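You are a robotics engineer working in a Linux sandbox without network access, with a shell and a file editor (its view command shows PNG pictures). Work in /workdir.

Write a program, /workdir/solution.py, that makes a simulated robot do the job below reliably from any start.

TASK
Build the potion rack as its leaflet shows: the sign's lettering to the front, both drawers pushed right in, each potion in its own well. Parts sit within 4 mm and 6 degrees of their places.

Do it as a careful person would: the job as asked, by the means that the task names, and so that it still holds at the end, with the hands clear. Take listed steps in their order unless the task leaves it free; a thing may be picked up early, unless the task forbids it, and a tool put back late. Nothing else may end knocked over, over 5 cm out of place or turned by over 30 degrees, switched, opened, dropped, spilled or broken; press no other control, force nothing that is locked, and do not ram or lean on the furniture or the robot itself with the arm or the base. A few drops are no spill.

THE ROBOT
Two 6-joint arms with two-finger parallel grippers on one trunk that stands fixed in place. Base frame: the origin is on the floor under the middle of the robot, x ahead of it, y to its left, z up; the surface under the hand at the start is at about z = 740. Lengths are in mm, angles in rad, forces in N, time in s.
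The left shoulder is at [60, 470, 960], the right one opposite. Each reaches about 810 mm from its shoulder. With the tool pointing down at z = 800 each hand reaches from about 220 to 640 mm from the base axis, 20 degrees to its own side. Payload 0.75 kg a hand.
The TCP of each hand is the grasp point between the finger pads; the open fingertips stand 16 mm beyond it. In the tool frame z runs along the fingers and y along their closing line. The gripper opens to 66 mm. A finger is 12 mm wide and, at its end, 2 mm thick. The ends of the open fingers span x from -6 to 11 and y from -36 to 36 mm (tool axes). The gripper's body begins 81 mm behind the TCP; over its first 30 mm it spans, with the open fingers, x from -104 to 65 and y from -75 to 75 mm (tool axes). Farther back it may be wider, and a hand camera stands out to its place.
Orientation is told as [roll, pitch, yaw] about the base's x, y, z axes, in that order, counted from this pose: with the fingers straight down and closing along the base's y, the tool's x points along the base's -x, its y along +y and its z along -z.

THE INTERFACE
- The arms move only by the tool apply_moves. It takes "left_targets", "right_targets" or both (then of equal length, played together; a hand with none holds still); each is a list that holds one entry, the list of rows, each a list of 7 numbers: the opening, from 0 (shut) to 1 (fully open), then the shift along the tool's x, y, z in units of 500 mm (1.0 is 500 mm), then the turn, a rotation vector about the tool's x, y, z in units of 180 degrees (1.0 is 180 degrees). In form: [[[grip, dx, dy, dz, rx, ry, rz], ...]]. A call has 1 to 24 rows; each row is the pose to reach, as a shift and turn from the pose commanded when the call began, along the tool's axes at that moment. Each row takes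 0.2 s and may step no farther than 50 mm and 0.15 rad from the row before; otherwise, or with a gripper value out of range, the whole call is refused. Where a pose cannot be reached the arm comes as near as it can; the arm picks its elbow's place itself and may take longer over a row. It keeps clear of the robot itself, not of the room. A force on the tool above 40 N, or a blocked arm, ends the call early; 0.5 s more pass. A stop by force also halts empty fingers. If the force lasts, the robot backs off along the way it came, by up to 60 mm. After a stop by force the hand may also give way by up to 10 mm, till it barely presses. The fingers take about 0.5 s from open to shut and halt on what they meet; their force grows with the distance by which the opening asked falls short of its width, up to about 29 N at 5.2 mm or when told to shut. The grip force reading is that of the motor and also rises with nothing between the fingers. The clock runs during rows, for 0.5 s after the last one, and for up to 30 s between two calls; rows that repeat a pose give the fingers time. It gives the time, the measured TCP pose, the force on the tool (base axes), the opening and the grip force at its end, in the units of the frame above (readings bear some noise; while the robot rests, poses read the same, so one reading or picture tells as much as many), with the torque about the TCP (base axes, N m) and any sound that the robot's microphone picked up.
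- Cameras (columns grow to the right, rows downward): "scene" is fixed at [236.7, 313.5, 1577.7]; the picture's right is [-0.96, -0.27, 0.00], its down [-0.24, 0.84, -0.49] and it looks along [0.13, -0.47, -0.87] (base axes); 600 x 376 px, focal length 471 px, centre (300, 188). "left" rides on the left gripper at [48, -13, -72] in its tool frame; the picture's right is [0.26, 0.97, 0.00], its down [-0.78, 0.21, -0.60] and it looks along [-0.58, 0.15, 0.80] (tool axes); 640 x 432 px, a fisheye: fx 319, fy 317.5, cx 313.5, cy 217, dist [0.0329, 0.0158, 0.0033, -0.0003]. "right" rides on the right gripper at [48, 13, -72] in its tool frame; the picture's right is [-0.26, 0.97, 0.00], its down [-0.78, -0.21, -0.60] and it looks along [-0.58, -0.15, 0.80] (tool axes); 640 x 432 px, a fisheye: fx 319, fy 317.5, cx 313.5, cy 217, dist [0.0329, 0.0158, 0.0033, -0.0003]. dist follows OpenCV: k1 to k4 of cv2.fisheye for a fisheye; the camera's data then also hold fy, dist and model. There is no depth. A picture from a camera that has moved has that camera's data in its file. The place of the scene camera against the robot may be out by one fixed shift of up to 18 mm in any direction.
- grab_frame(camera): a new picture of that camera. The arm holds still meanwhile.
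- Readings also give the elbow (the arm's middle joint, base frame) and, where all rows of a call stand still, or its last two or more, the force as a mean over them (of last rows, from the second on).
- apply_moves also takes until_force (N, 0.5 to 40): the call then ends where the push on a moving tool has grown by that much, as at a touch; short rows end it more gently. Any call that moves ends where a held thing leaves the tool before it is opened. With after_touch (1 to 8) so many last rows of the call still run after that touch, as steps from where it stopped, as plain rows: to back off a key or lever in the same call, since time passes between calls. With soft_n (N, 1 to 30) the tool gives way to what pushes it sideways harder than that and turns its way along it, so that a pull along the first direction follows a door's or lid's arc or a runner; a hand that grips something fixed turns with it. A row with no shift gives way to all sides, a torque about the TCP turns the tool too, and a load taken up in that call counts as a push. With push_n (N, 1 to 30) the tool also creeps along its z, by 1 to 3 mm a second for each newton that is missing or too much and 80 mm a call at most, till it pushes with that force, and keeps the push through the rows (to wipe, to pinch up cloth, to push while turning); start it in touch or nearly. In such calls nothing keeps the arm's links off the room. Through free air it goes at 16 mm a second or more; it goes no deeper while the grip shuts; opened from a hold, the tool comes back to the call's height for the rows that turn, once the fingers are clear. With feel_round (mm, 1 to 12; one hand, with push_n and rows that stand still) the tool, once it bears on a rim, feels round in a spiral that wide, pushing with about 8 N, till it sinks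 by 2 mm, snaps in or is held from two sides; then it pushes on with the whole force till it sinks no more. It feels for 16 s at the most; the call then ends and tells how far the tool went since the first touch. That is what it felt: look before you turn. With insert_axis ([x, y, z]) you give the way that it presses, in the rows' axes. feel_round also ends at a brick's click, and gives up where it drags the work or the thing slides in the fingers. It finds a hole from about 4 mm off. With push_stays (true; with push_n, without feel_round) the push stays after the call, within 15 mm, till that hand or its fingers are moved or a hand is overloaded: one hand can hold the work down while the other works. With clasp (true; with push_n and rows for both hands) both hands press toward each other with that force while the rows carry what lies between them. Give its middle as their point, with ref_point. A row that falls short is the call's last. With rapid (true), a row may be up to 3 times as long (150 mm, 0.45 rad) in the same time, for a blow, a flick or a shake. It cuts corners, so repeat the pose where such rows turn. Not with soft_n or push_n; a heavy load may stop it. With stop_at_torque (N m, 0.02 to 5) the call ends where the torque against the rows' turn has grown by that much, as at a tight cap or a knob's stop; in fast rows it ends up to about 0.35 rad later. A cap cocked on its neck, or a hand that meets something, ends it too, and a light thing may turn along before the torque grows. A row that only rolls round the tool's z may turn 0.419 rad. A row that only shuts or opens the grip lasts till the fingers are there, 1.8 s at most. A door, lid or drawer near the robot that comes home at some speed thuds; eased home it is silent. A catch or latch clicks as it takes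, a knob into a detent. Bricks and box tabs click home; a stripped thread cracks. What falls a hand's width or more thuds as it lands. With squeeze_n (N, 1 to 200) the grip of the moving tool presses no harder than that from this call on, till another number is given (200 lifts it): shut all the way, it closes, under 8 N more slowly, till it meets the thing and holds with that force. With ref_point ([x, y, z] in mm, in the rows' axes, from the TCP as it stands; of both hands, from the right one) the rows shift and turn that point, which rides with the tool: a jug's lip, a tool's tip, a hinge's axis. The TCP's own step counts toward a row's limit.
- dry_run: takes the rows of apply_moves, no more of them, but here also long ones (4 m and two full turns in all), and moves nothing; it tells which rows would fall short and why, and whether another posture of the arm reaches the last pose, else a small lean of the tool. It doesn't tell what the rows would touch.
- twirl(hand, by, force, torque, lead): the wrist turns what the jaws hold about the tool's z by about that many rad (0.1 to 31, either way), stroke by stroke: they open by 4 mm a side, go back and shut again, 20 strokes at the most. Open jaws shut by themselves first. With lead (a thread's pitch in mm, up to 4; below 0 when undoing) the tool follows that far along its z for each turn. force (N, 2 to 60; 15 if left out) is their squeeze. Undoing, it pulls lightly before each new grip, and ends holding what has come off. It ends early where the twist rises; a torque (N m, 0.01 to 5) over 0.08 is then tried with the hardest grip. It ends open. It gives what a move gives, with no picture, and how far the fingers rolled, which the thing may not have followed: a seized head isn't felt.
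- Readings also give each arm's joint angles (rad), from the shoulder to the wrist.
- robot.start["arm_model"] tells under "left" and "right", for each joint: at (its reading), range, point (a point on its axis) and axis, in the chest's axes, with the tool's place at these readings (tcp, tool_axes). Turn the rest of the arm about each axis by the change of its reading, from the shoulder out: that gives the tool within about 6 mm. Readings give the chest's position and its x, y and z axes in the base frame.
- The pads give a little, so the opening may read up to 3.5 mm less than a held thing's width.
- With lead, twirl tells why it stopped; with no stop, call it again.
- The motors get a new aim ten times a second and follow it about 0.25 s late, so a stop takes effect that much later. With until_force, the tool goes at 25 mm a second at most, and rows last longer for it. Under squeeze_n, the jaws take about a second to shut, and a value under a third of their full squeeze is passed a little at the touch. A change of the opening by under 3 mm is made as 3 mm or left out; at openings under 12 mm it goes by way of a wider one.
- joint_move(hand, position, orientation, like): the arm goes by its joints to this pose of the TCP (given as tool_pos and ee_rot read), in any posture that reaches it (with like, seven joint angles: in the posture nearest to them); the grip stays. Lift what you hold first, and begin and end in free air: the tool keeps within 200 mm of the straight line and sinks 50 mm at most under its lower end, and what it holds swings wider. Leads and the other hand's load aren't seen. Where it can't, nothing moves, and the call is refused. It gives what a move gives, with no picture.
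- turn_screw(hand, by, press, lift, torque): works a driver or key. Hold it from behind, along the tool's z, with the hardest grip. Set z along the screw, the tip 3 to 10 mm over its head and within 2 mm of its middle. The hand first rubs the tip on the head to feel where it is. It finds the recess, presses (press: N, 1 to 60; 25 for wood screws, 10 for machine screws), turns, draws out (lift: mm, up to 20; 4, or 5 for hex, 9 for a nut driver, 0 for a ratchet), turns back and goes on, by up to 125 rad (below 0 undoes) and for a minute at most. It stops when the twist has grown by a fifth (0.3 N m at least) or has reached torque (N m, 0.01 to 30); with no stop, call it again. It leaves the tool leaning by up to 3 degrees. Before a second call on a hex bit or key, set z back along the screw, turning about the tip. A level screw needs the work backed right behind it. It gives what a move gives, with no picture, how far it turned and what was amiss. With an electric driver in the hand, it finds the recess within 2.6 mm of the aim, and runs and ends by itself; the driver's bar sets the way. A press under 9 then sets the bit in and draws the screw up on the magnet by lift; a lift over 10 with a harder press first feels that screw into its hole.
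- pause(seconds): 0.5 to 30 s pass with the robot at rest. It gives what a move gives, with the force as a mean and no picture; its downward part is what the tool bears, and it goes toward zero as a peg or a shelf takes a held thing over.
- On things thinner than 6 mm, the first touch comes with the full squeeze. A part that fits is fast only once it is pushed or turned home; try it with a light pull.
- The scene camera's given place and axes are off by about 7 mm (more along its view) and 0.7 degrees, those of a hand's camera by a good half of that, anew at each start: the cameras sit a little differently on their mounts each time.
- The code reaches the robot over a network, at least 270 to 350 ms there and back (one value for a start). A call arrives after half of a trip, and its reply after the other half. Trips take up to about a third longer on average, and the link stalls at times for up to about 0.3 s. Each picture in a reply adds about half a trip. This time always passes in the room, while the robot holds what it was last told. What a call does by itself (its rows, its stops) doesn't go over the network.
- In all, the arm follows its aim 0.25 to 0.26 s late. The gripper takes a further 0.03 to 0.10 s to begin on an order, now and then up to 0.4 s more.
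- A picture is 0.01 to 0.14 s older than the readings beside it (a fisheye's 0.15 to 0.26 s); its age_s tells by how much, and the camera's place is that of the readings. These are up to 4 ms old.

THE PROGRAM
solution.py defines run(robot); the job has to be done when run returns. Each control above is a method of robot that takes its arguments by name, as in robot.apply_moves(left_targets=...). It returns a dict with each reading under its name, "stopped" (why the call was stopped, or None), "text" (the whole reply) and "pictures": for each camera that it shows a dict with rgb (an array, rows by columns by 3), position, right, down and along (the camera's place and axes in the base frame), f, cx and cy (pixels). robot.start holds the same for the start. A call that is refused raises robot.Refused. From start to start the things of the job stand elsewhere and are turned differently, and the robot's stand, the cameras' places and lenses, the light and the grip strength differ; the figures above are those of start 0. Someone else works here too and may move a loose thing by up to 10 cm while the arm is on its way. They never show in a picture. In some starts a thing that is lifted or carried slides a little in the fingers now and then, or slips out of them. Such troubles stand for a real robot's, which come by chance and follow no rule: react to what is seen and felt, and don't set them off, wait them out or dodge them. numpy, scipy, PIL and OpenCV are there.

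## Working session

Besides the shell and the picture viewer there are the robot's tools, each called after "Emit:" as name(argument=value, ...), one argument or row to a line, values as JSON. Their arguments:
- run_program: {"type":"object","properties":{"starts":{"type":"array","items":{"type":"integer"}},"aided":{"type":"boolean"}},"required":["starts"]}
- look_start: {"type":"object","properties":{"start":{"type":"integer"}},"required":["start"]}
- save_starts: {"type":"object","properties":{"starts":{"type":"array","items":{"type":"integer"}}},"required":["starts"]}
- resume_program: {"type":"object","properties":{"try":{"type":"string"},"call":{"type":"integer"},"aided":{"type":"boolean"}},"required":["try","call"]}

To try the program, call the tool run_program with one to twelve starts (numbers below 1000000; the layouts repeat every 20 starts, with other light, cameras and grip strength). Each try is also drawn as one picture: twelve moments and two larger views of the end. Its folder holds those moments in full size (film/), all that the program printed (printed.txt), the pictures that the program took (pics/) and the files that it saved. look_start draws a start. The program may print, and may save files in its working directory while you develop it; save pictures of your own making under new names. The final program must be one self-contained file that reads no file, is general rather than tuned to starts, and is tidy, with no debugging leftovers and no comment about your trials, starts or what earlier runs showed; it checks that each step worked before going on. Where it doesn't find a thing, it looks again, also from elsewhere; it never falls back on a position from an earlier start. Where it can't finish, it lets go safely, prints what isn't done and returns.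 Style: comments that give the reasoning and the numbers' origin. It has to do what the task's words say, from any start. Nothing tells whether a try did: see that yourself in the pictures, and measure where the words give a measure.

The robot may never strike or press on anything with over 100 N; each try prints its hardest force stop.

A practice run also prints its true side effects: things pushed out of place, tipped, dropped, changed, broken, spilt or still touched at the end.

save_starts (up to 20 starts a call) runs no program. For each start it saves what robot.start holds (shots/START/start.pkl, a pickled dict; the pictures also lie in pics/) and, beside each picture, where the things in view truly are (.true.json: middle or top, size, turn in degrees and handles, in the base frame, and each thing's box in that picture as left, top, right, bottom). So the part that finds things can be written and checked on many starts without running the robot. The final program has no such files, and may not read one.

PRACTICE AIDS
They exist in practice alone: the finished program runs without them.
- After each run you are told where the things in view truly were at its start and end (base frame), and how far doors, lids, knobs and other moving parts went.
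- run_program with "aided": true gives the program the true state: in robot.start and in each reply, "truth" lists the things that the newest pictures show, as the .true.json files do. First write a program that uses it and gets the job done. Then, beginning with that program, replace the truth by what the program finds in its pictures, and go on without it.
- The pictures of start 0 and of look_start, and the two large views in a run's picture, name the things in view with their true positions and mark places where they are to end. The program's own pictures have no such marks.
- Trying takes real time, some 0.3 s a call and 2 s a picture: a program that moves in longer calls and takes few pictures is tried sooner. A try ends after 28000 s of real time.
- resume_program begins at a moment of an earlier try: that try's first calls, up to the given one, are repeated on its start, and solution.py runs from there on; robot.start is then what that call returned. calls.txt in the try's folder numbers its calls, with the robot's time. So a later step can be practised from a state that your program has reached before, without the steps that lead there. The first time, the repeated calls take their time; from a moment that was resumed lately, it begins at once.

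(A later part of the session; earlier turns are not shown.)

View /workdir/tmp/m.png

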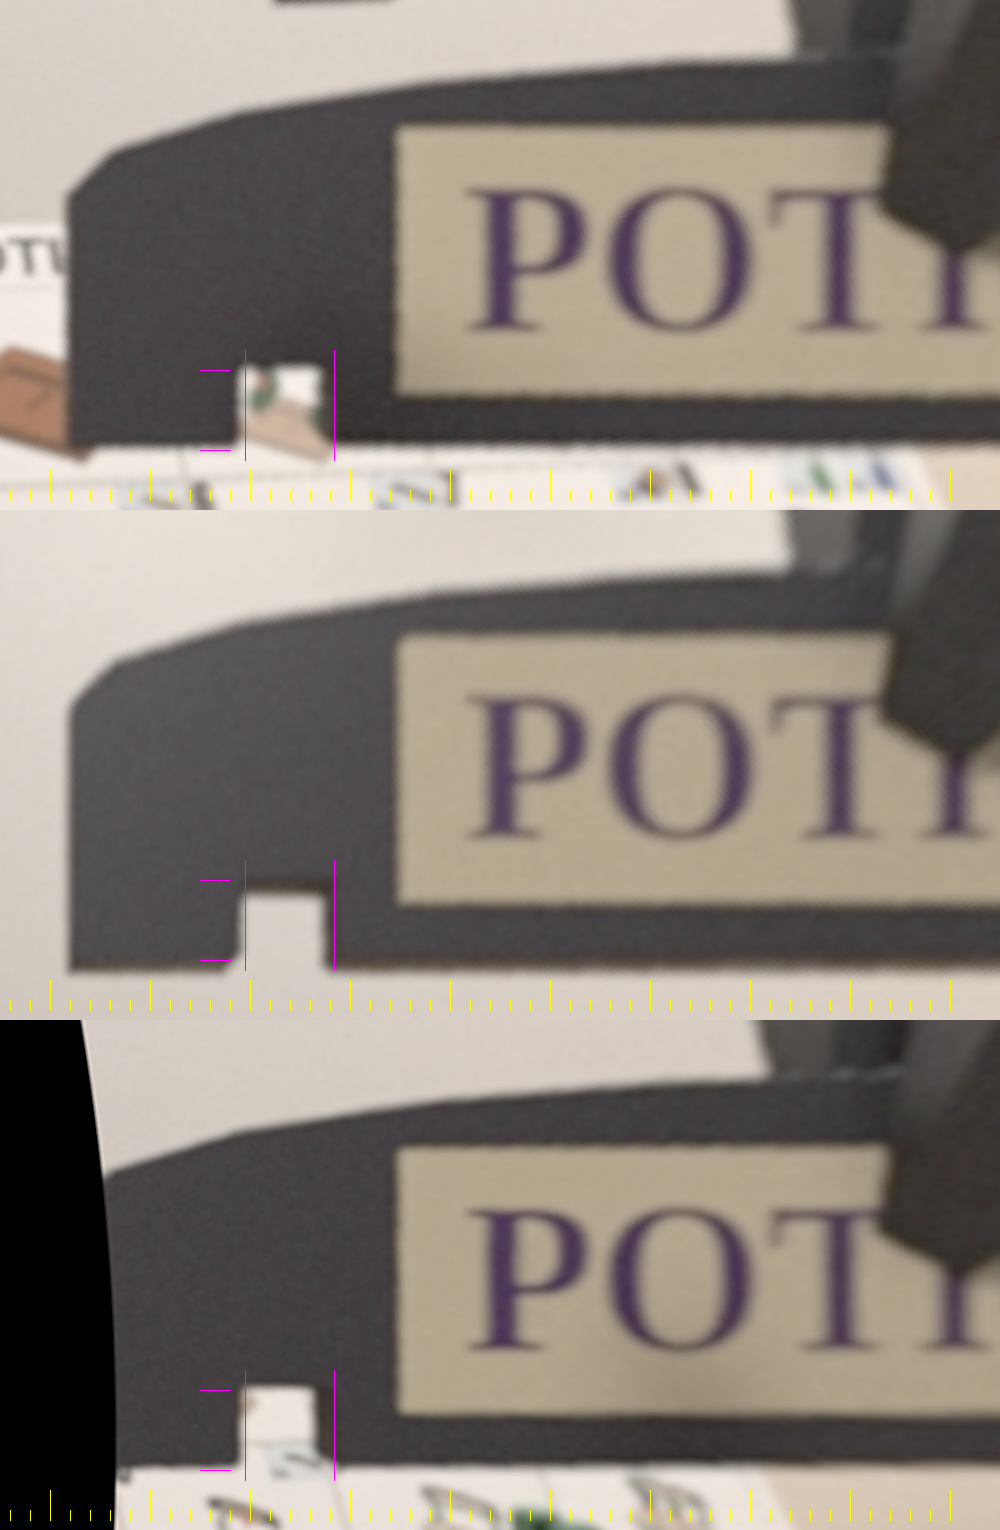

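```bash
cd /workdir; wc -l src/*.py exp/*.py; cat src/a_geom.py src/b_shapes.py
```

```text
  138 src/a_geom.py
  225 src/b_shapes.py
  350 src/c_vision.py
  178 src/d_arm.py
  111 src/e_bench.py
  166 src/f_plan.py
  152 src/g_route.py
  107 src/h_places.py
  116 src/j_act.py
  128 src/k_seat.py
   51 src/l_job.py
   11 exp/all1.py
   19 exp/ctl.py
  104 exp/dev.py
   37 exp/side1.py
   13 exp/signlook.py
 1906 total
import functools
import itertools

import cv2
import numpy as np
from scipy.spatial.transform import Rotation

# ----------------------------------------------------------------------------
# Poses (4 x 4 matrices, mm) and the arms' kinematics
# ----------------------------------------------------------------------------

DEG = np.pi / 180
EX, EY, EZ = np.eye(3)
FINGERS_DOWN = np.diag([-1.0, 1.0, -1.0])  # the tool's axes at roll = pitch = yaw = 0


def rot(vector):
    return cv2.Rodrigues(np.asarray(vector, float))[0]


def rotvec(matrix):
    return Rotation.from_matrix(matrix).as_rotvec()


def pose(at=(0, 0, 0), axes=None):
    result = np.eye(4)
    result[:3, 3] = at
    if axes is not None:
        result[:3, :3] = axes
    return result


def shift(x=0.0, y=0.0, z=0.0):
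    return pose((x, y, z))


def turn(axis, degrees):
    return pose(axes=rot(np.asarray(axis) * degrees * DEG))


def inv(a):
    return pose(-a[:3, :3].T @ a[:3, 3], a[:3, :3].T)


def apply(a, points):
    return np.asarray(points) @ a[:3, :3].T + a[:3, 3]


def from_twist(twist):
    """The pose of a shift (mm) and a rotation vector (rad)."""
    return pose(twist[:3], rot(twist[3:]))


def to_twist(a):
    return np.concatenate([a[:3, 3], rotvec(a[:3, :3])])


def twist_map(frame):
    """Turns a small twist in a frame's axes into the same motion in the axes in which the frame is given."""
    axes = frame[:3, :3]
    return np.block([[axes, np.cross(frame[:3, 3], axes.T).T], [0 * axes, axes]])


def apart(a, b):
    """Distance (mm) and angle (degrees) between two poses."""
    twist = to_twist(inv(a) @ b)
    return np.linalg.norm(twist[:3]), np.linalg.norm(twist[3:]) / DEG


def between(a, b, share):
    """The pose that share of the way along the straight line from a to b."""
    return a @ from_twist(to_twist(inv(a) @ b) * share)


def unit(vectors):
    return vectors / (np.linalg.norm(vectors, axis=-1, keepdims=True) + 1e-12)


def squared_up(axes):
    """The rotation nearest to a matrix of rounded axes."""
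    left, _, right = np.linalg.svd(axes)
    return left @ right


# Link lengths as they follow from the joints' points in robot.start["arm_model"].
UPPER_ARM, UPPER_ARM_KINK = np.hypot(300, 60), np.arctan2(60, 300)
FOREARM, HAND = 300.0, 199.8


class Kinematics:
    """Waist, shoulder, elbow, forearm roll, wrist pitch and wrist roll of one arm."""

    def __init__(self, model, chest):
        self.shoulder = np.asarray(chest, float) + model["point"][1]
        self.hand_sign = np.sign(model["axis"][0][2])  # the left arm is the right one's mirror image
        self.limits = np.delete(np.array(model["range"]), 2, axis=0)  # the third joint is a dummy

    def frames(self, q):
        """The joints' points and axes (6 x 3 each) and the tool's pose."""
        sign = self.hand_sign
        waist = rot(EZ * sign * q[0])
        elbow = self.shoulder + waist @ rot(EY * (q[1] + UPPER_ARM_KINK)) @ EZ * UPPER_ARM
        forearm = waist @ rot(EY * (q[1] + q[2]))
        wrist = elbow + forearm[:, 2] * FOREARM
        rolled = forearm @ rot(EZ * sign * q[3])
        tool = rolled @ rot(EY * q[4]) @ rot(EZ * sign * q[5])
        points = np.array([self.shoulder, self.shoulder, elbow, wrist, wrist, wrist])
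        axes = np.array([EZ * sign, waist[:, 1], waist[:, 1], forearm[:, 2] * sign, rolled[:, 1], tool[:, 2] * sign])
        return points, axes, pose(wrist + tool[:, 2] * HAND, tool)

    def tool(self, q):
        return self.frames(q)[2]

    def jacobian(self, q):
        """The tool's twist, in its own axes, for each joint's turn."""
        points, axes, tool = self.frames(q)
        return np.hstack([np.cross(axes, tool[:3, 3] - points) @ tool[:3, :3], axes @ tool[:3, :3]]).T

    def stretch(self, tools):
        """How far the wrist is from the shoulder; the straight arm gives 606 mm."""
        return np.linalg.norm(tools[..., :3, 3] - HAND * tools[..., :3, 2] - self.shoulder, axis=-1)

    def joints(self, tools):
        """The elbow-up joint angles for one pose or a stack of poses."""
        wrist = tools[..., :3, 3] - HAND * tools[..., :3, 2] - self.shoulder
        heading = np.arctan2(wrist[..., 1], wrist[..., 0])
        cosine = ((wrist ** 2).sum(-1) - UPPER_ARM ** 2 - FOREARM ** 2) / (2 * UPPER_ARM * FOREARM)
        bend = np.arccos(np.clip(cosine, -1, 1))
        lean = (np.arctan2(np.hypot(wrist[..., 0], wrist[..., 1]), wrist[..., 2])
                - np.arctan2(FOREARM * np.sin(bend), UPPER_ARM + FOREARM * np.cos(bend)))
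        (ch, sh), (cp, sp) = ((np.cos(angle), np.sin(angle)) for angle in (heading, lean + bend))
        forearm_axes = np.stack([ch * cp, sh * cp, -sp, -sh, ch, 0 * ch, ch * sp, sh * sp, cp], -1)
        hand = forearm_axes.reshape(*heading.shape, 3, 3) @ tools[..., :3, :3]
        sign = self.hand_sign
        return np.stack([sign * heading, lean - UPPER_ARM_KINK, bend + UPPER_ARM_KINK,
                         sign * np.arctan2(hand[..., 1, 2], hand[..., 0, 2]),
                         np.arccos(np.clip(hand[..., 2, 2], -1, 1)),
                         sign * np.arctan2(hand[..., 2, 1], -hand[..., 2, 0])], -1)
from a_geom import *

# ----------------------------------------------------------------------------
# Shapes of the kit and of the gripper, built from convex solids
# ----------------------------------------------------------------------------

# Colours of faces that look up and of upright ones, as the hand cameras show them in neutral
# light. Slots and wells are drawn as flat patches of their own, darker colour.
COLOURS = {
    "board": ((200, 155, 95), (110, 75, 38)),
    "plinth": ((205, 140, 100), (100, 48, 24)),
    "slot": ((62, 32, 20), (62, 32, 20)),
    "green": ((75, 125, 90), (40, 72, 45)),
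    "wood": ((230, 195, 135), (145, 105, 60)),
    "hole": ((75, 50, 25), (75, 50, 25)),
    "well": ((135, 103, 62), (135, 103, 62)),
    "purple": ((125, 80, 175), (66, 36, 88)),
    "sign": ((80, 70, 72), (50, 36, 30)),
    "label": ((200, 165, 95), (165, 125, 65)),
    "cork": ((205, 155, 105), (130, 88, 50)),
    "red potion": ((200, 45, 35), (140, 25, 15)),
    "yellow potion": ((225, 180, 25), (160, 118, 10)),
    "green potion": ((55, 150, 55), (35, 95, 25)),
    "blue potion": ((60, 100, 200), (38, 58, 120)),
    "black": ((45, 42, 40), (35, 32, 30)),
}
MATERIAL = {name: index for index, name in enumerate(COLOURS)}
PATCH = 0.02  # thickness of a flat patch: it only has to win against the face under it


def box(x, y, z, material):
    """A solid is two rings of corners, joined point by point, and a material."""
    ring = [(x[0], y[0]), (x[1], y[0]), (x[1], y[1]), (x[0], y[1])]
    return [(*p, z[0]) for p in ring], [(*p, z[1]) for p in ring], material


def about(middle, width):
    return middle - width / 2, middle + width / 2


def cone(radii, z, material, at=(0, 0), corners=20, phase=0.0):
    angles = (np.arange(corners) + phase) * 2 * np.pi / corners
    ring = np.stack([np.cos(angles), np.sin(angles), 0 * angles], 1)
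    return ring * radii[0] + (*at, z[0]), ring * radii[1] + (*at, z[1]), material


def moved(where, solid):
    return apply(where, solid[0]), apply(where, solid[1]), solid[2]


class Shape:
    """A rigid thing: its faces' planes, for rays and clearances, and sample points along its edges.

    Rough solids hide what lies behind them and are kept clear of, but their edges are not measured.
    """

    def __init__(self, solids, rough=(), spacing=3.0):
        planes, first, materials, corners, edges, wires = [], [], [], [], [], []
        for index, (lower, upper, material) in enumerate([*solids, *rough]):
            count, start = len(lower), len(corners)
            points = np.vstack([lower, upper]).astype(float)
            faces = [list(range(count)), list(range(count, 2 * count))]
            faces += [[k, (k + 1) % count, count + (k + 1) % count, count + k] for k in range(count)]
            first.append(len(planes))
            materials.append(MATERIAL[material])
            corners.extend(points)
            bordering = {}
            for face in faces:
                middle = points[face].mean(0)
                normal = unit(np.cross(points[face] - middle, np.roll(points[face], -1, 0) - middle).sum(0))
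                normal *= np.sign(normal @ (middle - points.mean(0)))
                planes.append([*normal, -normal @ middle])
                for pair in zip(face, face[1:] + face[:1]):
                    bordering.setdefault(tuple(sorted(pair)), []).append(normal)
            for (a, b), normals in bordering.items():
                length = np.linalg.norm(points[a] - points[b])
                wires.extend(np.linspace(points[a], points[b], int(length / 7) + 2))
                samples = int(min(length / spacing, 10 + length / (3 * spacing)) + 0.5) if index < len(solids) else 0
                edges += [(start + a, start + b, (k + 0.5) / samples, index, *normals[0], *normals[1])
                          for k in range(samples)]
        self.planes, self.first = np.array(planes), np.array(first)
        self.materials, self.corners = np.array(materials), np.array(corners)
        self.wires = np.array(wires)[np.unique(np.round(np.array(wires) / 3), axis=0, return_index=True)[1]]
        self.is_rough = np.arange(len(first)) >= len(solids)
        self.low, self.high = self.corners.min(0), self.corners.max(0)
        self.middle, self.radius = (self.low + self.high) / 2, np.linalg.norm(self.high - self.low) / 2
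        edges = np.array(edges).reshape(-1, 10)
        self._set_edges(edges)
        self._set_edges(edges[self._showing(edges[:, 3].astype(int))])

    def _set_edges(self, edges):
        self.edges = edges
        a, b = self.corners[edges[:, 0].astype(int)], self.corners[edges[:, 1].astype(int)]
        self.points, self.tangents = a + (b - a) * edges[:, 2:3], unit(b - a)
        self.normals = edges[:, 4:7], edges[:, 7:10]

    def _showing(self, owners):
        """Drops the seams where two solids of one material merge into a flat face."""
        first, second = self.normals
        filled = np.ones(len(owners), int)
        for a, b in (1, 1), (1, -1), (-1, 1):
            inside = self.gaps(self.points + 0.004 * (a * first + b * second)) < 0
            filled += (inside & (self.materials == self.materials[owners, None])).any(1)
        return filled % 2 == 1

    def gaps(self, points):
        """Each point's distance from each solid (never overrated); below 0 inside it."""
        return np.maximum.reduceat(points @ self.planes[:, :3].T + self.planes[:, 3], self.first, axis=1)

    def cast(self, origin, rays):
        """The depth at which each ray enters the shape, the solid and the face's normal there."""
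        slope = rays.astype(np.float32) @ self.planes[:, :3].T.astype(np.float32)
        slope[slope == 0] = 1e-9
        depth = -(self.planes[:, :3] @ origin + self.planes[:, 3]).astype(np.float32) / slope
        entries = np.where(slope < 0, depth, -np.inf)
        enter = np.maximum.reduceat(entries, self.first, axis=1)
        leave = np.minimum.reduceat(np.where(slope > 0, depth, np.inf), self.first, axis=1)
        enter[(enter > leave) | (enter < 0)] = np.inf
        solid = enter.argmin(1)
        nearest = enter[np.arange(len(rays)), solid]
        return nearest, solid, self.planes[(entries == nearest[:, None]).argmax(1), :3]


# All of the kit's measures were taken from close hand-camera pictures. Every part is described
# as it stands in the finished rack: x to the back, y to the left, z up from its lowest face.

PLAY = 0.8  # by so much slots, holes and wells are wider than what goes into them
PLATE = 8.0  # thickness of the sides and the divider
PLINTH_TOP = 20.0
SIDE_Y, WELL_Y = 66.0, 28.0
WELL_FLOOR = 5.0  # the wood left under a well


def plinth_solids(top=PLINTH_TOP, side_y=SIDE_Y, width=PLATE + PLAY, slot0=-30.4, slot1=40.4, mid0=-35.4, mid1=9.4,
                  rib0=23.0, rib1=28.0, rib_y=58.0):
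    patch = top, top + PATCH
    return [box((-80, 80), (-95, 95), (0, top), "plinth"),
            box((rib0, rib1), (-rib_y, rib_y), (top, 30), "plinth"),
            box((mid0, mid1), about(0, width), patch, "slot"),
            *(box((slot0, slot1), about(y, width), patch, "slot") for y in (-side_y, side_y))]


def side_solids(tab0=-36.0, tab1=34.0, foot=14.0, low=50.0, high=92.0, step=-12.0, post=32.0, peg0=-35.0, peg1=9.0,
                peg=14.0, peg_h=12.0, fork=44.0, fork_w=6.8, fork_z=152.0, plate=PLATE):
    y = about(0, plate)
    return [box((tab0, tab1), y, (0, foot), "green"),
            box((-56, step), y, (foot, low), "green"),
            box((step, post), y, (foot, high), "green"),
            box((post, 56), y, (foot, fork_z), "green"),
            box(about(peg0, peg), y, (low, low + peg_h), "green"),
            box(about(peg1, peg), y, (high, high + peg_h), "green"),
            box((post, fork - fork_w / 2), y, (fork_z, 164), "green"),
            box((fork + fork_w / 2, 56), y, (fork_z, 164), "green")]


def divider_solids(tab0=-22.0, tab1=22.0, foot=14.0, top=49.0, plate=PLATE):
    y = about(0, plate)
    return [box((tab0, tab1), y, (0, foot), "green"), box((-35, 35), y, (foot, top), "green")]


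def tread_solids(hole_y=SIDE_Y, hole_l=14.8, hole_w=8.8, well_y=WELL_Y, well_r=11.8):
    patch = 14, 14 + PATCH
    return [box((-21, 21), (-83, 83), (0, 14), "wood"),
            *(box(about(0, hole_l), about(y, hole_w), patch, "hole") for y in (-hole_y, hole_y)),
            *(cone((well_r, well_r), patch, "well", (0, y), 12) for y in (-well_y, well_y))]


def sign_solids(end=27.0, z1=32.5, z2=37.2, z3=39.2, label_y=55.0, label0=6.0, label1=32.0):
    arch = [(88, 0), (88, end), (78, z1), (52, z2), (26, z3), (0, 40)]
    outline = arch + [(-y, z) for y, z in arch[-2::-1]]
    return [([(-3, y, z) for y, z in outline], [(3, y, z) for y, z in outline], "sign"),
            box((-3 - PATCH, -3), (-label_y, label_y), (label0, label1), "label")]


def drawer_solids(back=42.0, half=28.2, wall=3.0, rim=31.0, front0=-30.0, front1=-25.0, front_y=28.2, front_z=34.0,
                  knob=-43.0, neck=-36.0, knob_r=6.0, neck_r=3.3, knob_z=18.0, floor=3.0):
    forward = shift(z=knob_z) @ turn(EY, 90)
    return [box((front1, back), (-half, wall - half), (0, rim), "wood"),
            box((front1, back), (half - wall, half), (0, rim), "wood"),
            box((back - wall, back), (wall - half, half - wall), (0, rim), "wood"),
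            box((front0, front1), (-front_y, front_y), (0, front_z), "purple"),
            moved(forward, cone((knob_r, knob_r), (knob, neck), "wood", corners=14)),
            moved(forward, cone((neck_r, neck_r), (neck, front0), "wood", corners=12)),
            box((front1, back - wall), (wall - half, half - wall), (0, floor), "well")]


def potion_solids(name, body=11.0, belly=28.0, r1=9.3, z1=33.0, neck=4.8, z2=37.5, z3=44.0, cork=4.6):
    return [cone((body, body), (0, belly), name), cone((body, r1), (belly, z1), name),
            cone((r1, neck), (z1, z2), name), cone((neck, neck), (z2, z3), name, corners=10),
            cone((cork, cork), (z3, 50), "cork", corners=10)]


def board_solids(thick=8.0, x0=-175.0, x1=125.0, y0=-330.0, y1=330.0):
    """The board, with the rails that hold the upright parts and the stops at the plinth's corners."""
    rails = [box(about(x + gap, 5), about(y, length), (0, height), "wood")
             for x, y, length, height, half in ((30, 244, 80, 12, 7), (90, 256, 80, 12, 7), (93, -222, 180, 12, 6))
             for gap in (-half, half)]
    rails += [box(about(60, 52), about(148 + gap, 5), (0, 12), "wood") for gap in (-7, 7)]
    stops = [box(about(x * 73, 28), about(y * 88, 28), (0, 8), "wood") for x in (-1, 1) for y in (-1, 1)]
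    return [box((x0, x1), (y0, y1), (-thick, 0), "board")], rails + stops


def surroundings_solids():
    """Room that is left alone, in the rack's frame: the bench, the leaflet's place and a towel's."""
    leaflet = [box((back, 420), (-480, 480), (z, z), "wood")[0] for back, z in ((140, -9), (280, 270))]
    return [box((-260, 420), (-700, 700), (-60, -9), "wood"), (*leaflet, "wood"), box((40, 240), (-640, -345), (-9, 70), "wood")]


def finger_solids(a0=-0.6, a1=9.3, tip=16.0, i0=-0.3, o0=1.3, b0=-13.2, b1=16.8, i1=3.1, o1=15.9, side=1):
    """One finger in the tool's frame with the gripper shut: the measured wedge and the rough rest."""
    def ring(x, y, z):
        return [(a, side * b, c) for a, b, c in box(x, y, (z, z), "black")[0]]

    end, middle = ring((a0, a1), (i0, o0), tip), ring((b0, b1), (i1, o1), -20)
    knuckle = ring((-27, 27), (5, 27), -50)
    return [(end, middle, "black")], [(middle, knuckle, "black"),
                                      (ring((-31, 33), (5, 29), -50), ring((-31, 33), (5, 29), -81), "black")]


def palm_solids(hand_sign):
    """Crossbar, wrist, the large camera block and the small camera, in the tool's frame."""
    return [box((-36, 26), (-75, 75), (-112, -81), "black"),
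            box((-36, 32), (-30, 30), (-225, -112), "black"),
            box((-106, -36), (-34, 34), (-138, -86), "black"),
            box((26, 66), about(13 * hand_sign, 26), (-98, -70), "black")]
```

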